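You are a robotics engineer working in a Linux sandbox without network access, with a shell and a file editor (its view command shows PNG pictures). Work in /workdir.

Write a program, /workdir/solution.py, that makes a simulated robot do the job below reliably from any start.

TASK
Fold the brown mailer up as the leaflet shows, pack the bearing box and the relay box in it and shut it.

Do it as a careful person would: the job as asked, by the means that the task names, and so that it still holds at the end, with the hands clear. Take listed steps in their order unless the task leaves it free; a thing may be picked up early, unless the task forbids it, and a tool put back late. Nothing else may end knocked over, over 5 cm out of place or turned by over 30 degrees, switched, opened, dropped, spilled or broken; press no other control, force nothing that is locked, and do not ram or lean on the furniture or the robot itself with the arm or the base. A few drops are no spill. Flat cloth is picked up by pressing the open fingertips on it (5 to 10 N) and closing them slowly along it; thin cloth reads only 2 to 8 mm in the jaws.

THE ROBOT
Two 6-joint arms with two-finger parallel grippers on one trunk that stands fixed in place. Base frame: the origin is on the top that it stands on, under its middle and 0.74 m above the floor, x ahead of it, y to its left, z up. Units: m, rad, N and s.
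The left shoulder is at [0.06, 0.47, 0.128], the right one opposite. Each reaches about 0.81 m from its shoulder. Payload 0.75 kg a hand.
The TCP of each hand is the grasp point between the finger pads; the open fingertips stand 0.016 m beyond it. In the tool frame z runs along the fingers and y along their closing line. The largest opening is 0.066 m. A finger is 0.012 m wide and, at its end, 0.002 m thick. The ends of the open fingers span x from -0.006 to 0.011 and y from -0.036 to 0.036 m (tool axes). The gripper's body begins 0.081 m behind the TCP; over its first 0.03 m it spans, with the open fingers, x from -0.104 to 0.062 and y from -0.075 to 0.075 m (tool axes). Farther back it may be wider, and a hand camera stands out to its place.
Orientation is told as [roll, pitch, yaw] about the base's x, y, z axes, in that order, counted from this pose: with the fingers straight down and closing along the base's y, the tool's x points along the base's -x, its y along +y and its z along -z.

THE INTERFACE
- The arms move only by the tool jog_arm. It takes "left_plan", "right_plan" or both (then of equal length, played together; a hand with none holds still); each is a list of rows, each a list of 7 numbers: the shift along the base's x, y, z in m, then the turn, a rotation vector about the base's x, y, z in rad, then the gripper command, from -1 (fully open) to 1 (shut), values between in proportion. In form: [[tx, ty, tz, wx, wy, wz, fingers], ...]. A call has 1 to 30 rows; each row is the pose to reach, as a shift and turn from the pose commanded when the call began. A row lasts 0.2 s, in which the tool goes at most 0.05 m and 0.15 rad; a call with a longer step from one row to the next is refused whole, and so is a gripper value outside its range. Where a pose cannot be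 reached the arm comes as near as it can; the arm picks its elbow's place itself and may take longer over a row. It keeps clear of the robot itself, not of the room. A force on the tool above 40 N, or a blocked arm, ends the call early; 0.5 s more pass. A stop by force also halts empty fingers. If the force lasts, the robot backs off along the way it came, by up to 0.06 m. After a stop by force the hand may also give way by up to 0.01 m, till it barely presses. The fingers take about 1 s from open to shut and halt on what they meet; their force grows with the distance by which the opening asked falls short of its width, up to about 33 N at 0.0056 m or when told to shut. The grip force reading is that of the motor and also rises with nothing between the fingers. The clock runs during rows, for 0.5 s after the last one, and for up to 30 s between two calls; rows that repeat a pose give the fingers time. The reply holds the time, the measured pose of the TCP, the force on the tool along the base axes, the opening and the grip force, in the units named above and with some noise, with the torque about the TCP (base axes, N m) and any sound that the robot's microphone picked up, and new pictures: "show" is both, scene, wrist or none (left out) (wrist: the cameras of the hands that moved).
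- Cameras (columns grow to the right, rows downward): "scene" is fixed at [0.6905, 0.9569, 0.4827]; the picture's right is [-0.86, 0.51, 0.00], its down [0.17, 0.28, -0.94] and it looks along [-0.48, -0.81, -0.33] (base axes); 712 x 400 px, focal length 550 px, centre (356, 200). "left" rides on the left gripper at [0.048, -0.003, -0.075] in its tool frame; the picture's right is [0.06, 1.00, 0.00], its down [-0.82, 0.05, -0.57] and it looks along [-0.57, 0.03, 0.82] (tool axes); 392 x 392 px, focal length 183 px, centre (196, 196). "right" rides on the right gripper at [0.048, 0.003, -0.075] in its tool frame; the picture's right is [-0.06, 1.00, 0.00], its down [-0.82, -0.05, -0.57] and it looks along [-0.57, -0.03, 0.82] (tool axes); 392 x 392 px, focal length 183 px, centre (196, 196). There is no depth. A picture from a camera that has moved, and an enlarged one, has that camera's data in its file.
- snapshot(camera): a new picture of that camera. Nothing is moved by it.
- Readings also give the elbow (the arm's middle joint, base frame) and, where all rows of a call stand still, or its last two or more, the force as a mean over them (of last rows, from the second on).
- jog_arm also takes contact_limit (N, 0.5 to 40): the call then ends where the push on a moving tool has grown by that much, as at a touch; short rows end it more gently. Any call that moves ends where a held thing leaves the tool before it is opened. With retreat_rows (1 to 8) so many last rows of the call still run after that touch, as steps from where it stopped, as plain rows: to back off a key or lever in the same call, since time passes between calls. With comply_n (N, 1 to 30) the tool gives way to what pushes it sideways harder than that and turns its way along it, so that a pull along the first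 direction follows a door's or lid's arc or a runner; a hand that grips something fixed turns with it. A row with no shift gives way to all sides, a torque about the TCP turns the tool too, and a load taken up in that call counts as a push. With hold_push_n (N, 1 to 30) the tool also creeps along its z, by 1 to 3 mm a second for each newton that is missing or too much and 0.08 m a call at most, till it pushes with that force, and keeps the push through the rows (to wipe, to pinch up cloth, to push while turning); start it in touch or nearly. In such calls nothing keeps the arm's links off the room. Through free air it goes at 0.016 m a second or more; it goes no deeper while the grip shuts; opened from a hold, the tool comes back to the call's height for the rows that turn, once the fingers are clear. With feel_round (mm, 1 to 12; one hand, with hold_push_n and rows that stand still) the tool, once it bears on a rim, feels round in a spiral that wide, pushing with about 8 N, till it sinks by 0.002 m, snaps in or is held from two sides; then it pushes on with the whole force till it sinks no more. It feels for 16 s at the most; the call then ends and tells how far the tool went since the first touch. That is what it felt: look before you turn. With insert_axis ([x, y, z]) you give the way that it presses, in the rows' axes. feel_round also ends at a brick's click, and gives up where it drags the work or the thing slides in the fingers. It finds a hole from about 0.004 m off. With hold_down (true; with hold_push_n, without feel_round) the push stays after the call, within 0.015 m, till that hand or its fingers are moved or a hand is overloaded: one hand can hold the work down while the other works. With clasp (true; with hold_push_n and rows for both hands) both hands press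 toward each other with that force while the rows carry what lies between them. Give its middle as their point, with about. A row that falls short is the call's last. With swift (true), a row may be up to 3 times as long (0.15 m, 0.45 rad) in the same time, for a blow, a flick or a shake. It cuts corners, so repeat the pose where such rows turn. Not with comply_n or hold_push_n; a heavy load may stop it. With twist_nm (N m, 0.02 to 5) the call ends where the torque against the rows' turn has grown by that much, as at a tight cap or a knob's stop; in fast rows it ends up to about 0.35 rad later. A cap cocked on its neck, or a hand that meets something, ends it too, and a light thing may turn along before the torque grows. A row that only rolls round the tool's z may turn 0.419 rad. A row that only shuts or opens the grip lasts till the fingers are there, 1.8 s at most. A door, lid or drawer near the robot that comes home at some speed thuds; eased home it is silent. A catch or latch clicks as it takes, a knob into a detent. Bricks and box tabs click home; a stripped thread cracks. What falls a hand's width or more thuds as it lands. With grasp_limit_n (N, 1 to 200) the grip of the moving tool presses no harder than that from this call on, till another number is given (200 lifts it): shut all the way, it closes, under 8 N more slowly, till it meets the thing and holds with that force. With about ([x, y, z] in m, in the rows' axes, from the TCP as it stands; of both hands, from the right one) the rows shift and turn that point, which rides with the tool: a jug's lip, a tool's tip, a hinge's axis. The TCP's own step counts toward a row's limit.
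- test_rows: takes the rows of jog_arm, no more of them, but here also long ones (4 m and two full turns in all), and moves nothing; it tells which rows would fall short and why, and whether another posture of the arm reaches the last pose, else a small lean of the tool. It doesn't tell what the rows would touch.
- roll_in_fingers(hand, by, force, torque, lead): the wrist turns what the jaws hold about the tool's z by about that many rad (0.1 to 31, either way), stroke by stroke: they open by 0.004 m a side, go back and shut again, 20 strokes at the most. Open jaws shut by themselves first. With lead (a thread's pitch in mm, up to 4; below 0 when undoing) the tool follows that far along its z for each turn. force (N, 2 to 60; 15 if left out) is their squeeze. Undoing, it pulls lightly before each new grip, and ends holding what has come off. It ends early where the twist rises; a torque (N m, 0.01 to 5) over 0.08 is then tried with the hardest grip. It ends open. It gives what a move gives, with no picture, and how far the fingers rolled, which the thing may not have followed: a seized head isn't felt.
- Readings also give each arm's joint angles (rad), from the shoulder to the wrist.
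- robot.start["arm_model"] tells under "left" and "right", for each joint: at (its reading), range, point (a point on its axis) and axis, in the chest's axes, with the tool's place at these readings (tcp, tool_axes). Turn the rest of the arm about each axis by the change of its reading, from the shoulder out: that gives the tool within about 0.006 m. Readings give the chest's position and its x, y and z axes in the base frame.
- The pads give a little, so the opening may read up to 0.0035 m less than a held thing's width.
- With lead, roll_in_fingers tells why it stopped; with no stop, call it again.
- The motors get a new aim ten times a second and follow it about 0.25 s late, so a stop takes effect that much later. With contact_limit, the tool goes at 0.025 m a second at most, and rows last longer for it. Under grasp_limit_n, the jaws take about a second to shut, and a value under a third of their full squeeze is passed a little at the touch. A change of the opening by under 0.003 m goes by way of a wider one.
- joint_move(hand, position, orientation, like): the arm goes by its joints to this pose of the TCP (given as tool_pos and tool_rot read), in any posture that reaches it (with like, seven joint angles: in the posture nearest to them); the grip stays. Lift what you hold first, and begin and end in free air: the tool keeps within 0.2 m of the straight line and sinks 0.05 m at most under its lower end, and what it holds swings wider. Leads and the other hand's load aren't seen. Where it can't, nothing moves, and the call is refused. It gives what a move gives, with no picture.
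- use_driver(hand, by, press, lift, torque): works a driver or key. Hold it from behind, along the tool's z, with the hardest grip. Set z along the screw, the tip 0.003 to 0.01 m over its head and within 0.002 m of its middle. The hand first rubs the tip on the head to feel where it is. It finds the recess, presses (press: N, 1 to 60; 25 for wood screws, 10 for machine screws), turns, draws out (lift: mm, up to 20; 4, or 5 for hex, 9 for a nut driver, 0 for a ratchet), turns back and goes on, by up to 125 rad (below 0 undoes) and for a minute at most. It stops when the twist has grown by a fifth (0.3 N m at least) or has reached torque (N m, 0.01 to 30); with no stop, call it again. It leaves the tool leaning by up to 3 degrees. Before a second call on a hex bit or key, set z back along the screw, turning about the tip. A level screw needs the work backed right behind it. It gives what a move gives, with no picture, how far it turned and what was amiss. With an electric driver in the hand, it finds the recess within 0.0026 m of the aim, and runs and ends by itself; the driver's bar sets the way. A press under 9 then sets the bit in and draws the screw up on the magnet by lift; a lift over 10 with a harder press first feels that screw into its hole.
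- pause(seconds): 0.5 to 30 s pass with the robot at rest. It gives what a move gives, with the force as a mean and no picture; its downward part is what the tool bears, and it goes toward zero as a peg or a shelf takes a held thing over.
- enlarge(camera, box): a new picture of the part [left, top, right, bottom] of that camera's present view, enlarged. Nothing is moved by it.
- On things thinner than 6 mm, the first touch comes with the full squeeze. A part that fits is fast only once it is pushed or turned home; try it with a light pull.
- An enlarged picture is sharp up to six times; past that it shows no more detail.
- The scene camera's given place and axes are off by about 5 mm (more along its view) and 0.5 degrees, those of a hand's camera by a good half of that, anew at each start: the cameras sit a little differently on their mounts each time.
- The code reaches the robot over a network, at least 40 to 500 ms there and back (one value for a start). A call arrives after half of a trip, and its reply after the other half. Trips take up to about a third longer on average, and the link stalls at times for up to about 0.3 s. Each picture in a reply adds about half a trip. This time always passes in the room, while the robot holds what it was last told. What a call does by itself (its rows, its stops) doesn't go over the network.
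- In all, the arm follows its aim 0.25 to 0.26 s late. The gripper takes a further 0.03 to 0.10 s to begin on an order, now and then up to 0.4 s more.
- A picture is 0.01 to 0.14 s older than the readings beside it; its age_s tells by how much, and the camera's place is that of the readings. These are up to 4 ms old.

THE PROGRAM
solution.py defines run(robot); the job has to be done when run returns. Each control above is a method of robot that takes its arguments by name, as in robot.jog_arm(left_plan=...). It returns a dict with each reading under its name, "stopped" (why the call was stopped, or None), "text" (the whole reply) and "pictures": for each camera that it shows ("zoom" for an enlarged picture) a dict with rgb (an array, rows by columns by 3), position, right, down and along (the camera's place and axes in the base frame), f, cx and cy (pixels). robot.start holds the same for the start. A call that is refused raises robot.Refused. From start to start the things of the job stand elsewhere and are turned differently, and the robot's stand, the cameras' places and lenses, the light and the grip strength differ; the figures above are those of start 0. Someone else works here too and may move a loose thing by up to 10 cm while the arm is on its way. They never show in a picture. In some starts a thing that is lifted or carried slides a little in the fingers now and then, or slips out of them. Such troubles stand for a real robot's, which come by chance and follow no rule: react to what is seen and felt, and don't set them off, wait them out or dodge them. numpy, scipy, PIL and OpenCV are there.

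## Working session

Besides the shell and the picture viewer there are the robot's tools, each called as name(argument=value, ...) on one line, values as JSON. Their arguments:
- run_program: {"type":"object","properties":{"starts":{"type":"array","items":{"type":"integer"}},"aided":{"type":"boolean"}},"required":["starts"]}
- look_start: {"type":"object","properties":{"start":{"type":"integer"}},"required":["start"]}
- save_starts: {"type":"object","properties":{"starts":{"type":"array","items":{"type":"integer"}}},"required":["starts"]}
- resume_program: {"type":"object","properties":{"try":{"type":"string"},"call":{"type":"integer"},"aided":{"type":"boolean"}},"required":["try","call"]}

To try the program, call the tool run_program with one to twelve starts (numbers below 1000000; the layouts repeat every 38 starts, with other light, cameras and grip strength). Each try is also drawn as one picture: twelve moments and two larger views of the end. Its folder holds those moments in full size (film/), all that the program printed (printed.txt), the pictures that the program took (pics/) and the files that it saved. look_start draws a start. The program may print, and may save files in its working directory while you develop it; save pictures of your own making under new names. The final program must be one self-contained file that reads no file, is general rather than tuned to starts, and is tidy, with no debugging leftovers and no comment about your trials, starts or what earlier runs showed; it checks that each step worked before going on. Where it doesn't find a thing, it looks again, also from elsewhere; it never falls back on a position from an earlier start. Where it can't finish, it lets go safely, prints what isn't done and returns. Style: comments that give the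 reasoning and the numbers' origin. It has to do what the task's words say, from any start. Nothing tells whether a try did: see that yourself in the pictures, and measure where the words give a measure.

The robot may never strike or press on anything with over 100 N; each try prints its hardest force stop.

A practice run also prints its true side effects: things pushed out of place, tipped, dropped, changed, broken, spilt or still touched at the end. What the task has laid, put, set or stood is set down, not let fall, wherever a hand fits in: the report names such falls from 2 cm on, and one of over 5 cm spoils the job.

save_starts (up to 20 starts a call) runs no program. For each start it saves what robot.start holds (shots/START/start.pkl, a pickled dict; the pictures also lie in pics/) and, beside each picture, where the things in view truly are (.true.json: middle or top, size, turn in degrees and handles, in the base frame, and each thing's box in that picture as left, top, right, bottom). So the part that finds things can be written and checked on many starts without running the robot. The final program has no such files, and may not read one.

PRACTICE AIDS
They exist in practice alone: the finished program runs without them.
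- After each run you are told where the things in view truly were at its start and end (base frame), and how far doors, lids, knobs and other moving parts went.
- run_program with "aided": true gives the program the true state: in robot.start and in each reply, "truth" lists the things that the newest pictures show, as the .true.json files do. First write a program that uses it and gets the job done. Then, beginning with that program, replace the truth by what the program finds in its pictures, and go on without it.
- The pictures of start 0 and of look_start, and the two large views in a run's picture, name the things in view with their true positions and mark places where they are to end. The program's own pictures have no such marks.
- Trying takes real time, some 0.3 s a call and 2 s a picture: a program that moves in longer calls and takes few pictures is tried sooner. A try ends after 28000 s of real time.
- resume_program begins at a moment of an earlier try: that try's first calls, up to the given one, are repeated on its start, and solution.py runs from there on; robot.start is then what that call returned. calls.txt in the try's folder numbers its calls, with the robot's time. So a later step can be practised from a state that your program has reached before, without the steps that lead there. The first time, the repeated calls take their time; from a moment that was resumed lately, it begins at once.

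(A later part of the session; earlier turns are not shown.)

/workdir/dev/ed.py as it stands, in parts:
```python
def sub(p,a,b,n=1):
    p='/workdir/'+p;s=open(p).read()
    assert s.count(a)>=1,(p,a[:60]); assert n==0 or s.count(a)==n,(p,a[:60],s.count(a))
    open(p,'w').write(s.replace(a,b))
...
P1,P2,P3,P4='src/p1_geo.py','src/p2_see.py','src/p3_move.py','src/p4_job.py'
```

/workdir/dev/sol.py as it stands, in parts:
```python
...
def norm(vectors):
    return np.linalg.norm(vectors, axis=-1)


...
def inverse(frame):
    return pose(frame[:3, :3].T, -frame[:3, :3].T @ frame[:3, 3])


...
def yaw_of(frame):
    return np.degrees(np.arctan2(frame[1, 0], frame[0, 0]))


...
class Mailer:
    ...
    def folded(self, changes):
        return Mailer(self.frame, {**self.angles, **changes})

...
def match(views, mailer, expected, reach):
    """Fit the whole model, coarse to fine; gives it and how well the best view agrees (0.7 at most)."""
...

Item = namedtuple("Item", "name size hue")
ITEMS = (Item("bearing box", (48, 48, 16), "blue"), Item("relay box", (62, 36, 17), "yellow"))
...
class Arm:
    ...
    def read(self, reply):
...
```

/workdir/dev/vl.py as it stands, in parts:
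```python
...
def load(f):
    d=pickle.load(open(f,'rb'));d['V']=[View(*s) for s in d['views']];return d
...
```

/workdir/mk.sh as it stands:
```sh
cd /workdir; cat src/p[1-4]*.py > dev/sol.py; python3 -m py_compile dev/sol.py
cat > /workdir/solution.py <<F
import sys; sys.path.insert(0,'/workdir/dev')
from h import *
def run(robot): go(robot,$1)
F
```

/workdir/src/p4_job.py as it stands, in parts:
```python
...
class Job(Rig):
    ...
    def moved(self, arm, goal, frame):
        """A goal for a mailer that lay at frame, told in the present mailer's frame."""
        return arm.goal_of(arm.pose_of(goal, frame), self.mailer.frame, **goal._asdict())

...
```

```bash
cd /workdir && sed -n '/== 10/,$p' runs/074_start82/log.txt | cut -c1-220 | tail -n +22 | head -62
```

```text
386 let_go:1396/stand_back:787 +[164 -15 128] e[-1  1 -2] F[ 0  0 -7] w66 | 
387 look:794/stand_back:787 +[165 -16 131] e[0 0 1] F[-3 -1 -8] w66 -[156 -13 130] e[1 1 0] F[ 9  6 -3] w66 | 
look 390 q0.50 0s M(205 -6 90)  err(0.5 -1.6 0.2) inner+:92/86
391 fold_wing:1429/hold:1380 -[119  -9 110] e[ 0 -1  2] F[-1 -1  6] w10 | 
392 hold:1381/press:757 -[89 -9 72] e[ 0 -1  1] F[-1 -1  4] w10 | 
393 hold:1381/press:761 -[ 88 -10  67] e[-1 -2  4] F[ 1  1 15] w9 | 
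394 hold:1381/press:763 -[88 -8 67] e[0 1 0] F[4 4 8] w9 | 
395 look:794/stand_back:787 +[164 -17 134] e[-1 -2  4] F[-3 -2  1] w66 | 
look 397 q0.52 0s M(205 -6 90)  err(0.8 -1.5 0.1) inner+:92/86
398 fold_wing:1434/crease_wing:1452 +[133  74 170] e[-2  1  1] F[-9 -2  4] w36 | 
399 fold_wing:1434/crease_wing:1453 +[115  69 129] e[ 1  1 -1] F[-5  0  6] w2 | 
400 fold_wing:1434/crease_wing:1454 +[ 79  35 133] e[ 2 -1  0] F[12  5 -2] w2 | wing+=99
401 fold_wing:1434/crease_wing:1454 +[ 78  35 133] e[ 2 -1  0] F[ 9  4 -1] w2 | 
402 fold_wing:1434/crease_wing:1455 +[121  30 175] e[ 3 -1 -4] F[ 0  0 -6] w24 | wing+=52
403 look:794/stand_back:787 +[167 -16 129] e[ 2  0 -1] F[-10  -6   2] w66 | 
look 405 q0.51 0s M(204 -4 89) lid=0 wing+=52 err(1.0 0.3 0.3) inner+:92/86
406 fold_wing:1437/pinch_wing:1464 +[135  73 127] e[ 0  0 -2] F[-4 -1  2] w42 | 
407 fold_wing:1437/pinch_wing:1465 +[ 50  72 128] e[ 2 -1 -1] F[ 3 -1  4] w26 | wing+=151
408 fold_wing:1437/pinch_wing:1466 +[ 49  65 129] e[-1 -2 -1] F[-14  -2   0] w7 | wing+=172
409 fold_wing:1437/pinch_wing:1468 +[162  32 128] e[ 2  2 -2] F[-5 -2 -3] w44 | wing+=94
410 look:794/stand_back:787 +[165 -15 130] e[ 0 -1  0] F[0 1 5] w66 | 
look 412 q0.50 0s M(205 -4 90) lid=-2 wing+=99 err(1.5 -0.8 0.5) inner+:92/86 wing+:99/94
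413 wait:675 | 
== 11 fold the tuck flap
414 fold_flap:1489 +[ 36  85 246] e[1 0 2] F[10  0 -7] w36 | 
415 fold_flap:1490 +[ 32  78 198] e[-3 -1 -2] F[1 1 4] w2 | 
416 fold_flap:1491 +[ 34  64 163] e[-1 -4  5] F[-6 -3  6] w2 | lid=-13 flap=105 dM(3 0 -1) t0
417 fold_flap:1491 +[ 34  64 163] e[-1 -3  4] F[-5 -2  6] w2 | top+=93
418 fold_flap:1492 +[164  15 216] e[-1  0 -3] F[ -8 -10   0] w24 | lid=-2 flap=48
419 look:794/stand_back:787 +[164 -13 127] e[ 0  0 -3] F[-8 -6  1] w66 | 
look 421 q0.51 0s M(204 -2 89) lid=-0 flap=48 err(1.2 -0.1 -0.1) inner+:92/86 wing+:99/94
422 wait:675 | 
== 12 lower the lid
423 lower_lid:1509 +[ 26  97 152] e[ 1 -1  3] F[12  0 -3] w0 | 
424 lower_lid:1511 +[ 24  25 146] e[-1  0  0] F[10  4  0] w0 | back=91 lid=14 dM(1 -7 -4) t0
425 lower_lid:1511 +[ 22  11 141] e[-3  1  3] F[8 5 2] w0 |  dM(-1 -12 -4) t0
426 lower_lid:1511 +[ 24 -27  87] e[-1  2 -1] F[3 2 4] w0 |  dM(-11 -48 -28) t0
427 lower_lid:1515/wait:675 | flap=51
428 lower_lid:1516 +[ 22  25 146] e[-3  1 -2] F[-6 -2 -4] w0 | lid=6 flap=54
429 lower_lid:1517 +[131  25 147] e[-4  2  0] F[-10  -3   0] w0 | 
430 look:794/stand_back:787 +[161 -11 128] e[-1  2 -2] F[1 1 1] w66 | 
look 432 q-0.25 0s M(231 -37 81) back=88 lid=21 flap=36 err(-34.7 21.9 28.9) inner+:92/86 wing+:99/94 lid:21/6 flap:36/54
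look 432 q0.33 1s M(271 -23 52) back=93 lid=54 flap=68 err(1.2 -0.3 -0.1) inner+:92/86 wing+:99/94 lid:54/6 flap:68/54
433 wait:675 | 
== 13 tuck the flap in
434 tuck:1535 +[144 -63  91] e[119  10 -18] F[-1 -7  0] w42 |  !!
435 tuck:1537 +[ 54 -20  67] e[29 32  1] F[ -5 -18   0] w42 | inner+=87 wing+=127
436 tuck:1537 +[ 42 -11  76] e[17 41 10] F[1 5 1] w42 | wing+=94 lid=3 dM(-0 4 2) t0
437 tuck:1540 +[48 28 93] e[23 47  6] F[1 1 2] w60 | 
438 tuck:1541 +[40  3 91] e[15 27 28] F[-14 -31  14] w40 |  !!
439 tuck:1542/lift:768 +[40  4 89] e[  0   1 -92] F[ 4  8 -4] w40 |  !!
440 look:794/stand_back:787 +[33 -2 96] e[ -79 -155  -34] F[ -6 -14   6] w57 | flap=60 !!
look 442 q0.32 0s M(266 -19 56) front=86 lid=94 back=80 flap=69 err(2.0 -0.4 0.6) back:80/91 inner+:92/88 wing+:99/94 lid:94/3 flap:69/60
look 442 q0.33 1s M(266 -19 56) front=87 lid=94 back=80 flap=76 err(1.7 -0.0 0.6) back:80/91 inner+:92/88 wing+:99/94 lid:94/3 flap:76/60
443 let_go:1395/lift:768 -[93  4 85] e[-1  0  4] F[ 0  2 -8] w10 | 
444 let_go:1396/stand_back:787 -[139 -42 134] e[-3  0  4] F[10  0 -4] w66 | back=84
445 wait:675 | 
== 14 press the mailer shut
446 look:794/stand_back:787 +[  2   9 107] e[-120 -130  -23] F[ -7 -14   6] w66 -[141 -42 130] e[-1  0  0] F[-1  0  0] w66 | flap=50 !!
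look 449 q0.29 0s M(267 -19 55)  err(2.1 -1.3 0.3) inner+:92/88 wing+:99/94 lid:95/3 flap:77/50
look 449 q0.30 1s M(267 -19 55)  err(2.3 -1.1 0.3) inner+:92/88 wing+:99/94 lid:96/3 flap:77/50
450 press_shut:1552/look:804 +[  7  12 140] e[6 4 8] F[  3   7 -10] w66 -[140 -41 159] e[-1  1  4] F[-1  0 -9] w66 | lid=1 flap=46
```

```bash
cd /workdir && sed -n '/== 11/,$p' runs/074_start77/log.txt | cut -c1-200 | head -36; grep -h "hold:1381/press:763" runs/074_start77/log.txt; cat runs/074_start94/out.txt | cut -c1-300; grep -n "lock_tabs.*!!" runs/074_start*/log.txt | cut -c1-160
```

```text
== 11 fold the tuck flap
400 fold_flap:1489 +[ 35  87 243] e[0 1 0] F[10  1 -6] w36 | 
401 fold_flap:1490 +[ 34  77 199] e[-1 -3 -1] F[-4  0 10] w2 | 
402 fold_flap:1491 +[ 33  61 163] e[-2 -7  5] F[-3 -4  5] w2 | lid=-12 flap=104 dM(1 2 0) t0
403 fold_flap:1491 +[ 33  61 163] e[-2 -7  4] F[-3 -2  5] w2 | 
404 fold_flap:1492 +[165  16 219] e[ 0 -1  0] F[-9 -8  0] w24 | lid=-1 flap=50
405 look:794/stand_back:787 +[157 -17 129] e[-1 -1 -1] F[-7 -7  2] w66 | 
look 407 q0.52 0s M(202 3 90) lid=-2 flap=51 err(0.8 0.6 0.1) 
408 wait:675 | 
== 12 lower the lid
409 lower_lid:1509 +[ 27 100 150] e[2 1 1] F[12  0 -4] w0 | 
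410 lower_lid:1511 +[ 22  25 147] e[-3  0  1] F[12  6  0] w0 | back=89 lid=20 dM(0 -2 -2) t0
411 lower_lid:1511 +[ 22  11 141] e[-3  0  2] F[9 5 1] w0 | lid=29
412 lower_lid:1511 +[ 22 -28  90] e[-3  0  2] F[-2 -1  7] w0 | lid=72
413 lower_lid:1515/wait:675 | lid=74
414 lower_lid:1516 +[ 23  24 145] e[-2  0 -2] F[-2  0 -7] w0 | lid=45
415 lower_lid:1517 +[131  23 147] e[-4  0 -1] F[-11  -4   2] w0 | 
416 look:794/stand_back:787 +[155 -18 128] e[-2  0 -2] F[1 2 3] w66 | 
look 418 q0.56 0s M(206 2 88) back=89 lid=45 flap=50 err(-0.1 -0.2 0.5) 
419 wait:675 | 
== 13 tuck the flap in
420 tuck:1535 +[ 25 -52 152] e[ 0 -1  5] F[-1 -1  5] w43 | 
421 tuck:1537 +[ 20 -35  67] e[-5 13  0] F[-3 -3  6] w43 | lid=79 flap=65 dM(-5 26 10) t0
422 tuck:1540 +[ 22 -13  81] e[-3  2 -5] F[-12  -8  -1] w60 | lid=86 flap=55 dM(0 -4 -2) t0
423 tuck:1541 +[ 22 -20  64] e[-3 -1  2] F[-3  0 19] w40 | lid=96 flap=-9 dM(1 -4 -2) t0
424 tuck:1542/lift:768 +[ 19 -18 148] e[-4  1 -6] F[-2 -1 -6] w40 | back=84 lid=58 flap=13
425 look:794/stand_back:787 +[156 -10 126] e[-2  0 -4] F[-11  -6   2] w66 | 
look 427 q0.30 0s M(187 -0 94) front=82 lid=95 back=89 flap=78 err(-0.4 0.3 0.3) front:82/87 back:89/84 lid:95/58 flap:78/13
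look 427 q0.28 1s M(186 -1 94) front=83 lid=89 back=94 flap=83 err(-1.3 0.7 0.5) front:83/87 back:94/84 lid:89/58 flap:83/13
428 tuck:1543/look:804 +[156  -9 149] e[ 0  0 -2] F[-1 -1 -7] w66 | 
look 430 q0.55 0s M(187 0 94) front=86 lid=58 back=84 flap=99 err(-0.2 -0.2 0.3) flap:99/13
look 430 q0.37 1s M(187 1 94) front=86 lid=93 back=89 flap=80 err(0.6 -0.1 0.3) back:89/84 lid:93/58 flap:80/13
431 tuck:1535 +[ 23 -50 106] e[-2  0  3] F[-9 -6  1] w42 | 
432 tuck:1537 +[ 22 -25  67] e[-3 16  1] F[-2 -2  6] w42 | lid=66 flap=16
433 tuck:1540 +[22  0 85] e[-3  9 -1] F[-13  -4   2] w60 | front=84 lid=74 flap=7 dM(1 -5 -2) t0
434 tuck:1541 +[ 26 -13  58] e[ 1  1 -4] F[-5 -1 11] w41 | lid=101 flap=-96 dM(2 -0 0) t0
242 hold:1381/press:763 +[89 -6 61] e[ 0  0 -1] F[ 5 -1 17] w12 | inner+=94 top+=86 bear+=91
352 hold:1381/press:763 +[90 -8 61] e[0 0 0] F[ 1  0 17] w11 | 
380 hold:1381/press:763 -[89 -9 68] e[1 0 0] F[ 1 -2  6] w9 | 
cal [-8.1  0.3] 0.2 [  8  -4  15 -27  25 -25] [-1.4 -0.  -4. ] [  9  -7  11 -10  13  24] [ 0.7 -2.4 -1.9]
ok0@24 ok1@59 ok2@123 ok3@171 ok4@219 ok5@239 ok6@271 FAILED 7 roll the right side wall 336 Failed('the tabs of a side wall are not in their slots')
runs/074_start77/log.txt:196:232 roll_side:1317/lock_tabs:1355 +[86 13 20] e[-4  3 11] F[ 4  2 33] w9 | inner+=100 top+=81 !!
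runs/074_start77/log.txt:221:259 roll_side:1317/lock_tabs:1351 -[84 10 18] e[0 0 0] F[ 6  3 -1] w13 | top-=70 inner-=109 !!
runs/074_start77/log.txt:224:262 roll_side:1317/lock_tabs:1355 -[91  8 11] e[ 1 -2  2] F[-1 -2 12] w9 | top-=81 inner-=99 !!
runs/074_start78/log.txt:187:223 roll_side:1317/lock_tabs:1351 +[82 11 22] e[-2  1  4] F[1 1 0] w13 | top+=70 inner+=109 !!
runs/074_start78/log.txt:190:226 roll_side:1317/lock_tabs:1355 +[88  9 16] e[-2 -1  7] F[-1 -1 14] w9 | top+=81 inner+=100 !!
runs/074_start78/log.txt:215:253 roll_side:1317/lock_tabs:1351 -[83 11 17] e[-1  1 -1] F[ 9  6 -1] w16 | inner-=107 top-=70 !!
runs/074_start78/log.txt:240:280 roll_side:1317/lock_tabs:1355 -[90 10  7] e[ 0  0 -2] F[ 0  0 12] w9 | inner-=100 top-=80 dM(2 -0 1) t0 !!
runs/074_start80/log.txt:183:218 roll_side:1317/lock_tabs:1351 +[81 11 22] e[-3  1  4] F[ 0  0 -1] w16 | inner+=105 top+=70 !!
runs/074_start80/log.txt:186:221 roll_side:1317/lock_tabs:1355 +[89  9 12] e[-1 -1  3] F[2 2 8] w9 | inner+=100 top+=80 bear-=93 !!
runs/074_start80/log.txt:211:248 roll_side:1317/lock_tabs:1351 -[84 10 17] e[ 0  0 -1] F[ 4  2 -1] w13 | top-=70 inner-=107 dM(-2 -0 1) t0 !!
runs/074_start80/log.txt:214:251 roll_side:1317/lock_tabs:1355 -[91  9  4] e[ 1 -1 -5] F[-6 -3 14] w9 | top-=80 inner-=100 !!
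runs/074_start81/log.txt:241:289 roll_side:1317/lock_tabs:1351 +[82 11 18] e[-2  1  0] F[ 2  1 -1] w12 | top+=70 inner+=109 !!
runs/074_start81/log.txt:244:292 roll_side:1317/lock_tabs:1355 +[89  9 13] e[-1 -1  4] F[-3 -1 11] w9 | top+=80 inner+=100 !!
runs/074_start81/log.txt:269:319 roll_side:1317/lock_tabs:1351 -[84 11 15] e[ 0  1 -3] F[5 2 1] w16 | top-=70 inner-=106 !!
runs/074_start82/log.txt:205:243 roll_side:1317/lock_tabs:1351 +[82 12 20] e[-2  2  2] F[-2 -1  0] w16 | top+=70 inner+=106 !!
runs/074_start82/log.txt:208:246 roll_side:1317/lock_tabs:1355 +[89  9 12] e[-1 -1  3] F[-2 -3 12] w9 | top+=80 inner+=101 !!
runs/074_start82/log.txt:233:273 roll_side:1317/lock_tabs:1351 -[83 11 21] e[-1  1  3] F[-1  0  0] w13 | top-=70 inner-=109 !!
runs/074_start82/log.txt:236:276 roll_side:1317/lock_tabs:1355 -[89  9  7] e[-1 -1 -2] F[-3 -2 12] w9 | top-=81 inner-=99 !!
runs/074_start83/log.txt:186:221 roll_side:1317/lock_tabs:1355 +[87 12  8] e[-3  2 -1] F[-4 -2 13] w9 | top+=82 inner+=98 !!
runs/074_start83/log.txt:213:250 roll_side:1317/lock_tabs:1355 -[92  9  6] e[ 2 -1 -3] F[ 0 -2 13] w9 | inner-=99 top-=81 !!
runs/074_start94/log.txt:217:262 roll_side:1317/lock_tabs:1351 +[84 11 20] e[0 1 2] F[8 4 0] w13 | inner+=102 top+=77 !!
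runs/074_start94/log.txt:220:265 roll_side:1317/lock_tabs:1355 +[89  7  9] e[-1 -3  0] F[ 0 -1 10] w9 | inner+=100 top+=80 !!
runs/074_start94/log.txt:245:292 roll_side:1317/lock_tabs:1351 -[84  9 17] e[ 0 -1 -1] F[ 3  1 -1] w13 | fear+=89 inner-=106 top-=70 dM(-2 -0 -0) t0 !!
runs/074_start95/log.txt:180:214 roll_side:1317/lock_tabs:1351 +[82 10 20] e[-2  0  2] F[ 3  1 -3] w15 | fear+=90 top+=70 inner+=107 bear+=90 !!
runs/074_start95/log.txt:183:217 roll_side:1317/lock_tabs:1355 +[89 10 12] e[-1  0  3] F[ 0 -1 11] w9 | top+=81 inner+=100 !!
runs/074_start95/log.txt:208:244 roll_side:1317/lock_tabs:1351 -[85  9 18] e[ 1 -1  0] F[ 9  4 -1] w13 | top-=69 inner-=110 !!
```

```bash
cd /workdir && for r in runs/07[24]_start*; do echo $r $(sed -n '/== 10/,/== 14/p' $r/log.txt | grep dM | sed 's/^\([0-9]*\) \([a-z_]*\).*dM\(([^)]*)\).*/\2\3/' | awk -F'[( )]' '{ if ($2*$2+$3*$3>8 || $4*$4>3) print }' | tr '\n' ' '); done; ls runs/074_start82/film | head -20
```

```text
runs/072_start48 tuck(-0 -4 -2)
runs/072_start49 tuck(0 -7 -5)
runs/072_start50 tuck(0 -5 -3)
runs/072_start51
runs/072_start52 tuck(0 -4 -3)
runs/072_start53 tuck(1 -4 -2)
runs/072_start54 tuck(0 -3 -3)
runs/072_start55 tuck(0 -4 -3)
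runs/074_start77 lower_lid(0 -2 -2) tuck(-5 26 10) tuck(0 -4 -2) tuck(1 -4 -2) tuck(1 -5 -2)
runs/074_start78 tuck(0 -1 -2)
runs/074_start80 let_go(-3 0 -0) tuck(1 -6 -4)
runs/074_start81
runs/074_start82 let_go(-3 0 0) fold_flap(3 0 -1) lower_lid(1 -7 -4) lower_lid(-1 -12 -4) lower_lid(-11 -48 -28) tuck(-0 4 2)
runs/074_start83 tuck(1 -7 -4) tuck(4 -11 -3)
runs/074_start94
runs/074_start95 hold(-3 -1 0) tuck(0 -4 -3)
00_0s.png
01_41s.png
02_67s.png
03_105s.png
04_152s.png
05_230s.png
06_292s.png
07_416s.png
08_582s.png
09_764s.png
10_849s.png
11_951s.png
```

```bash
cd /workdir && cat > dev/pst.py <<'E'
import re,glob,sys,collections
import numpy as np
D=collections.defaultdict(list)
for f in sorted(sum([glob.glob('/workdir/runs/%s_start*/log.txt'%r) for r in sys.argv[1:]],[])):
    L=open(f).read().split('\n')
    for i,l in enumerate(L[:-1]):
        m=re.match(r'\d+ (\w+):\d+/press:(\d+)',l); n=re.match(r'\d+ (\w+):\d+/press:(\d+)',L[i+1])
        if m and not n:
            P=lambda l:{a:(np.array(p.split(),int),np.array(e.split(),int),np.array(F.split(),int)) for a,p,e,F in re.findall(r'([+-])\[([^\]]*)\] e\[([^\]]*)\] F\[([^\]]*)\]',l)}
            a,b=P(L[i-1]),P(l)
            for k in b:
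                if k in a: D[f.split('/')[3][:3],m[1]].append((k,a[k][1][2],a[k][2][2],b[k][2][2]))
for k,v in D.items():
    v.sort(key=lambda r:r[1])
    by=collections.defaultdict(list)
    for r in v: by[r[1]].append(r[3])
    print(k,' '.join('e%d:%.0f(%d)'%(e,np.mean(x),len(x)) for e,x in by.items()))
E
python3 dev/pst.py 072 074
```

```text
('072', 'slide') e-4:18(1) e-2:19(10) e-1:18(8) e0:22(2) e1:19(1)
('072', 'drag') e-2:10(6) e-1:12(16) e0:10(17) e1:6(7)
('072', 'pinch_up') e-2:24(4) e-1:21(14) e0:20(16) e1:18(8)
('072', 'scoop_front') e-2:22(1) e-1:19(4) e0:14(3)
('072', 'fold_ears') e-2:20(2) e-1:21(6) e0:16(6) e1:16(2)
('072', 'hold') e-4:20(3) e-3:20(2) e-2:18(6) e-1:18(2) e0:18(8) e1:10(1) e6:10(1)
('072', 'square_tray') e-2:32(1) e-1:28(1) e0:24(8) e1:24(2) e2:22(2)
('074', 'slide') e-3:9(1) e-2:19(11) e-1:22(2) e0:16(2) e1:11(1) e2:12(1)
('074', 'drag') e-2:14(3) e-1:11(19) e0:11(19) e1:8(7) e2:4(2)
('074', 'pinch_up') e-2:22(4) e-1:22(15) e0:21(16) e1:17(5) e2:10(2) e3:16(1)
('074', 'scoop_front') e-1:20(4) e0:20(4)
('074', 'fold_ears') e-2:24(1) e-1:22(8) e0:16(5) e1:21(1) e2:11(1)
('074', 'hold') e-2:17(3) e-1:18(7) e0:19(1) e1:16(1) e4:7(3) e5:6(1) e6:8(3) e9:9(1)
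('074', 'square_tray') e0:27(7) e1:23(4) e3:18(1)
('074', 'press_shut') e1:19(1) e44:7(1)
```

```bash
cd /workdir && grep -h "tuck:15[0-9][0-9] " runs/07[24]_start*/log.txt | awk '{c[$2]++; print}' | grep -v "w60\|w40\|w41" | grep "flap" | cut -c1-130; python3 - <<'E'
import re,glob,collections,numpy as np
D=collections.defaultdict(list)
for f in glob.glob('/workdir/runs/07[24]_start*/log.txt'):
    if re.search('074_start(82|77)',f): continue
    for l in open(f):
        if l.startswith('=='): st=int(l.split()[1])
        m=re.match(r'look \d+ q(\S+)',l)
        if m: D[st].append(float(m[1]))
for k in sorted(D): print(k,len(D[k]),np.percentile(D[k],[0,5,25,50,100]).round(2))
E
cat dev/vl.py; cat dev/ed.py
```

```text
434 tuck:1509 +[ 23 -43  69] e[-2  6  3] F[-2 -4  6] w43 | lid=71 flap=108
435 tuck:1512 +[22 -5 90] e[-3 11  3] F[-9 -5  7] w59 | front=85 lid=73 flap=97 dM(-0 -4 -2) t0
433 tuck:1509 +[ 23 -42  61] e[-2  8 -5] F[4 2 3] w43 | lid=78 flap=102
434 tuck:1512 +[19 -6 89] e[-6 10  2] F[-7 -3 10] w58 | fear-=90 front=84 lid=75 flap=97 dM(0 -7 -5) t0
416 tuck:1512 +[21 -5 90] e[-4 11  3] F[-9 -4  8] w59 | front=85 flap=97 dM(0 -5 -3) t0
478 tuck:1509 +[ 25 -42  68] e[0 8 1] F[ 3 -1  6] w42 | flap=102 lid=75
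479 tuck:1512 +[21 -7 90] e[-4 10  4] F[-8 -4  6] w59 | flap=90 front=84 dM(0 -4 -3) t0
419 tuck:1509 +[ 24 -44  68] e[-1  6  2] F[ 0 -4  5] w42 | lid=75 flap=104
420 tuck:1512 +[22 -7 89] e[-3  9  3] F[-9 -6  7] w58 | front=84 lid=78 flap=90 dM(1 -4 -2) t0
443 tuck:1509 +[ 24 -38  67] e[-1  9  1] F[7 3 4] w42 | lid=71 flap=113
444 tuck:1512 +[22 -5 89] e[-3  9  2] F[-12  -6   5] w59 | front=84 lid=74 flap=97 dM(0 -3 -3) t0
426 tuck:1509 +[ 25 -42  66] e[0 7 0] F[10  6  1] w42 | lid=75 flap=101
427 tuck:1512 +[22 -7 90] e[-3  9  4] F[-10  -4   8] w58 | front=84 flap=90 dM(0 -4 -3) t0
421 tuck:1537 +[ 20 -35  67] e[-5 13  0] F[-3 -3  6] w43 | lid=79 flap=65 dM(-5 26 10) t0
432 tuck:1537 +[ 22 -25  67] e[-3 16  1] F[-2 -2  6] w42 | lid=66 flap=16
458 tuck:1537 +[ 24 -43  67] e[-1  7  1] F[-2 -3  6] w42 | lid=74 flap=105
459 tuck:1540 +[23 -6 89] e[-2 10  3] F[-8 -4  6] w58 | front=84 lid=79 flap=90 dM(0 -1 -2) t0
411 tuck:1537 +[ 23 -42  65] e[-2  7 -1] F[ 1 -2  6] w42 | lid=76 flap=101
412 tuck:1540 +[20 -6 92] e[-5 10  5] F[-8 -4 12] w58 | front=84 flap=92 dM(1 -6 -4) t0
410 tuck:1537 +[ 25 -43  68] e[0 7 2] F[-1 -4  6] w43 | lid=76 flap=99 dM(1 2 -0) t0
411 tuck:1540 +[23 -9 90] e[-2  7  3] F[-10  -6   7] w59 | front=84 flap=90 dM(1 -7 -4) t0
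409 tuck:1537 +[ 23 -42  67] e[-2  8  1] F[-2 -4  6] w42 | lid=74 flap=104
410 tuck:1540 +[21 -7 90] e[-4  9  4] F[-10  -6   7] w58 | front=84 lid=77 flap=90 dM(0 -4 -3) t0
1 42 [0.54 0.55 0.57 0.59 0.64]
2 38 [0.54 0.54 0.56 0.57 0.61]
3 70 [0.5  0.51 0.54 0.56 0.62]
4 70 [0.53 0.55 0.58 0.59 0.64]
5 42 [0.46 0.52 0.57 0.58 0.63]
6 68 [0.45 0.52 0.54 0.55 0.61]
7 47 [0.44 0.46 0.5  0.55 0.62]
8 33 [0.45 0.45 0.46 0.48 0.6 ]
9 24 [0.41 0.45 0.49 0.52 0.61]
10 77 [0.41 0.46 0.49 0.52 0.61]
11 11 [0.51 0.51 0.51 0.51 0.56]
12 15 [0.48 0.49 0.54 0.55 0.59]
13 12 [0.45 0.47 0.49 0.5  0.57]
14 22 [0.41 0.43 0.46 0.49 0.57]
import sys,pickle; sys.path.insert(0,'/workdir/dev')
from sol import *
def load(f):
    d=pickle.load(open(f,'rb'));d['V']=[View(*s) for s in d['views']];return d
def draw(d,m,sc=1.5):
    ims=[]
    for v,s in zip(d['V'],d['views']):
        im=cv2.resize(np.ascontiguousarray(s[0]['rgb']),None,fx=sc,fy=sc)
        e=find_edges(v,m,3);sco=e.strengths*np.exp(-(e.offsets/3)**2)
        for p,q,c in zip(v.project(e.points),sco,e.on_card):
            cv2.circle(im,tuple(np.int32((p+.5)*sc)),2,(0,0,255) if not c else (0,255,0) if q>.3 else (255,0,0),-1)
        ev=evidence([v],m);cv2.putText(im,'%.2f n%d'%(ev.mean() if len(ev) else 0,len(ev)),(5,20),0,.6,(255,255,0),1)
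        ims.append(im)
    h=max(i.shape[0] for i in ims)
    return np.hstack([np.pad(i,((0,h-i.shape[0]),(0,4),(0,0))) for i in ims])
if __name__=='__main__':
    out=[]
    for f in sys.argv[1:]:
        d=load(f);m,q=match(d['V'],d['guess'],d['expected'],*d['args']);print(q);out.append(draw(d,m,1.1))
    w=max(o.shape[1] for o in out)
    cv2.imwrite('/workdir/pics/v.png',np.vstack([np.pad(o,((0,0),(0,w-o.shape[1]),(0,0))) for o in out])[...,::-1])
def sub(p,a,b,n=1):
    p='/workdir/'+p;s=open(p).read()
    assert s.count(a)>=1,(p,a[:60]); assert n==0 or s.count(a)==n,(p,a[:60],s.count(a))
    open(p,'w').write(s.replace(a,b))
def between(p,a,z,b):
    p='/workdir/'+p;s=open(p).read();i=s.index(a);k=s.index(z,i+1) if z else len(s)
    open(p,'w').write(s[:i]+b+s[k:])
P1,P2,P3,P4='src/p1_geo.py','src/p2_see.py','src/p3_move.py','src/p4_job.py'
```

```bash
cd /workdir && cp -r src src_074 && cat > /tmp/e.py <<'E'
import sys; sys.path.insert(0,'/workdir/dev')
from ed import *
sub(P2,'''Item = namedtuple("Item"''','''def recognise(views, mailer, expected):
    """Match the likely shape. In doubt try the others, and other places: it may have been moved.

    expected gives (lowest, likely, highest) for each crease that has moved.
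    """
    def shaped(share):
        return mailer.folded({name: np.interp(share, (-1, 0, 1), angles) for name, angles in expected.items()})

    found, agreement = match(views, shaped(0), expected, 0)
    if agreement > 0.43 and norm((found.frame - mailer.frame)[:2, 3]) < 12:
        return found, agreement
    shares = (-1, -0.8, -0.6, -0.4, -0.2, 0, 0.5, 1) if expected else (0,)
    return max((match(views, shaped(share), expected, reach) for share in shares for reach in (0, 150)),
               key=lambda result: result[1])


Item = namedtuple("Item"''')
E
python3 /tmp/e.py; sh mk.sh 'cheat=False'; cat > /tmp/t.py <<'E'
import sys,glob,time,re; sys.path.insert(0,'/workdir/dev')
from vl import *
from multiprocessing import Pool
TUCK={"front": (81, 84, 93), "lid": (-9, 96, 102), "back": (81, 84, 93),"flap": (-9, 84, 99)}
LOW={"back": (81, 87, 93), "lid": (-9, 45, 81), "flap": (30, 57, 81)}
def f(a):
    p,ex=a;d=load(p);t=time.process_time()
    m,q=recognise(d['V'],d['guess'],TUCK if ex=='T' else LOW)
    D=inverse(d['D']@d['Mt'])@m.frame
    return '%s %s q%.2f %.0fs (%.0f %.0f %.0f) '%(p[14:],ex,q,time.process_time()-t,*D[:2,3],yaw_of(D))+' '.join('%s %.0f/%.0f'%(n,m.angles[n],d['tang'][n]) for n in('back','lid','flap'))
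J=[]
for r in sorted(glob.glob('/workdir/runs/07[24]_start*')):
    seen=set()
    for l in open(r+'/log.txt'):
        if l.startswith('=='): st=int(l.split()[1])
        m=re.match(r'look (\d+)',l)
        if m and st in(11,12,13) and m[1] not in seen:
            seen.add(m[1]);p='%s/look_%s.pkl'%(r,m[1])
            if r[-2:] in('77','82','48','53','95'): J+=[(p,'T')]+[(p,'L')]*(st<13)
            elif st>11: J+=[(p,'T')]
cv2.setNumThreads(1)
print('\n'.join(Pool(4).map(f,J)))
E
OMP_NUM_THREADS=1 python3 /tmp/t.py
```

```text
072_start48/look_420.pkl T q0.56 0s (0 -0 -0) back 84/84 lid -1/-2 flap 46/48
072_start48/look_420.pkl L q0.52 0s (1 -0 -0) back 83/84 lid -1/-2 flap 45/48
072_start48/look_431.pkl T q0.49 0s (0 2 -1) back 92/91 lid 89/44 flap 86/48
072_start48/look_431.pkl L q0.58 0s (-0 -0 -0) back 91/91 lid 44/44 flap 48/48
072_start48/look_440.pkl T q0.57 0s (-0 -0 -0) back 85/85 lid 97/97 flap 79/82
072_start49/look_413.pkl T q0.49 1s (0 0 -1) back 83/84 lid 0/-1 flap 45/48
072_start49/look_420.pkl T q0.54 0s (-0 0 -1) back 84/84 lid -2/-1 flap 49/48
072_start49/look_430.pkl T q0.54 0s (-0 1 0) back 92/91 lid 45/45 flap 48/48
072_start49/look_439.pkl T q0.52 0s (-1 1 -1) back 85/84 lid 98/98 flap 78/80
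072_start50/look_412.pkl T q0.55 0s (-1 0 0) back 91/91 lid 45/45 flap 49/48
072_start50/look_421.pkl T q0.52 0s (-2 1 1) back 85/85 lid 97/97 flap 79/81
072_start52/look_475.pkl T q0.58 0s (-1 -1 0) back 90/91 lid 46/44 flap 55/55
072_start52/look_484.pkl T q0.55 0s (0 -1 0) back 84/84 lid 98/98 flap 54/80
072_start53/look_405.pkl T q0.49 0s (1 -1 -1) back 82/84 lid 0/-2 flap 84/48
072_start53/look_405.pkl L q0.51 0s (-1 -1 -1) back 82/84 lid -0/-2 flap 48/48
072_start53/look_416.pkl T q0.55 0s (-1 1 -1) back 91/91 lid 43/43 flap 48/48
072_start53/look_416.pkl L q0.56 0s (-1 1 -1) back 91/91 lid 44/43 flap 48/48
072_start53/look_425.pkl T q0.45 0s (-0 0 -0) back 84/84 lid 98/98 flap 47/80
072_start54/look_423.pkl T q0.48 1s (-1 1 1) back 84/84 lid -1/-1 flap 50/49
072_start54/look_430.pkl T q0.53 0s (-0 1 1) back 83/84 lid 0/-1 flap 49/49
072_start54/look_440.pkl T q0.57 0s (-1 1 1) back 88/89 lid 46/45 flap 49/49
072_start54/look_449.pkl T q0.51 0s (-1 2 1) back 84/84 lid 98/98 flap 63/81
072_start55/look_423.pkl T q0.54 0s (-1 1 1) back 91/91 lid 45/44 flap 48/48
072_start55/look_432.pkl T q0.49 0s (-1 2 1) back 84/84 lid 98/99 flap 76/80
074_start77/look_407.pkl T q0.52 0s (1 1 0) back 83/84 lid 0/-1 flap 50/50
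074_start77/look_407.pkl L q0.48 0s (1 1 0) back 83/84 lid 0/-1 flap 50/50
074_start77/look_418.pkl T q0.55 0s (-0 0 0) back 89/90 lid 45/45 flap 49/50
074_start77/look_418.pkl L q0.56 0s (-0 -0 0) back 89/90 lid 45/45 flap 50/50
074_start77/look_427.pkl T q0.50 11s (-3 2 0) back 87/84 lid 54/58 flap 96/13
074_start77/look_430.pkl T q0.58 11s (-1 1 0) back 84/84 lid 58/58 flap 14/13
074_start77/look_438.pkl T q0.52 11s (-0 4 0) back 84/84 lid 63/62 flap 92/-50
074_start78/look_455.pkl T q0.57 12s (-2 -0 -0) back 91/91 lid 43/43 flap 48/48
074_start78/look_464.pkl T q0.50 0s (-1 -0 -1) back 84/84 lid 97/98 flap 85/80
074_start80/look_408.pkl T q0.54 11s (-1 -1 0) back 91/91 lid 45/45 flap 53/52
074_start80/look_417.pkl T q0.48 0s (0 1 -1) back 84/84 lid 98/98 flap 97/80
074_start82/look_421.pkl T q0.52 0s (1 -0 -0) back 84/84 lid -1/-2 flap 48/48
074_start82/look_421.pkl L q0.51 0s (0 -1 0) back 83/84 lid -0/-2 flap 47/48
074_start82/look_432.pkl T q0.53 11s (2 -1 0) back 88/91 lid 11/6 flap 51/54
074_start82/look_432.pkl L q0.58 10s (0 -1 0) back 93/91 lid 4/6 flap 55/54
074_start82/look_442.pkl T q0.42 12s (1 19 1) back 81/91 lid 14/3 flap 52/60
074_start83/look_407.pkl T q0.54 0s (-1 0 1) back 91/91 lid 43/43 flap 48/49
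074_start83/look_416.pkl T q0.56 11s (1 2 0) back 84/84 lid 99/99 flap 59/80
074_start95/look_395.pkl T q0.52 0s (2 -1 0) back 83/84 lid -0/-1 flap 47/49
074_start95/look_395.pkl L q0.52 0s (2 -1 0) back 83/84 lid -1/-1 flap 47/49
074_start95/look_406.pkl T q0.55 0s (1 -0 0) back 91/91 lid 45/44 flap 49/49
074_start95/look_406.pkl L q0.55 0s (0 -1 0) back 91/91 lid 45/44 flap 49/49
074_start95/look_415.pkl T q0.49 0s (1 1 -0) back 84/84 lid 98/99 flap 77/80
```

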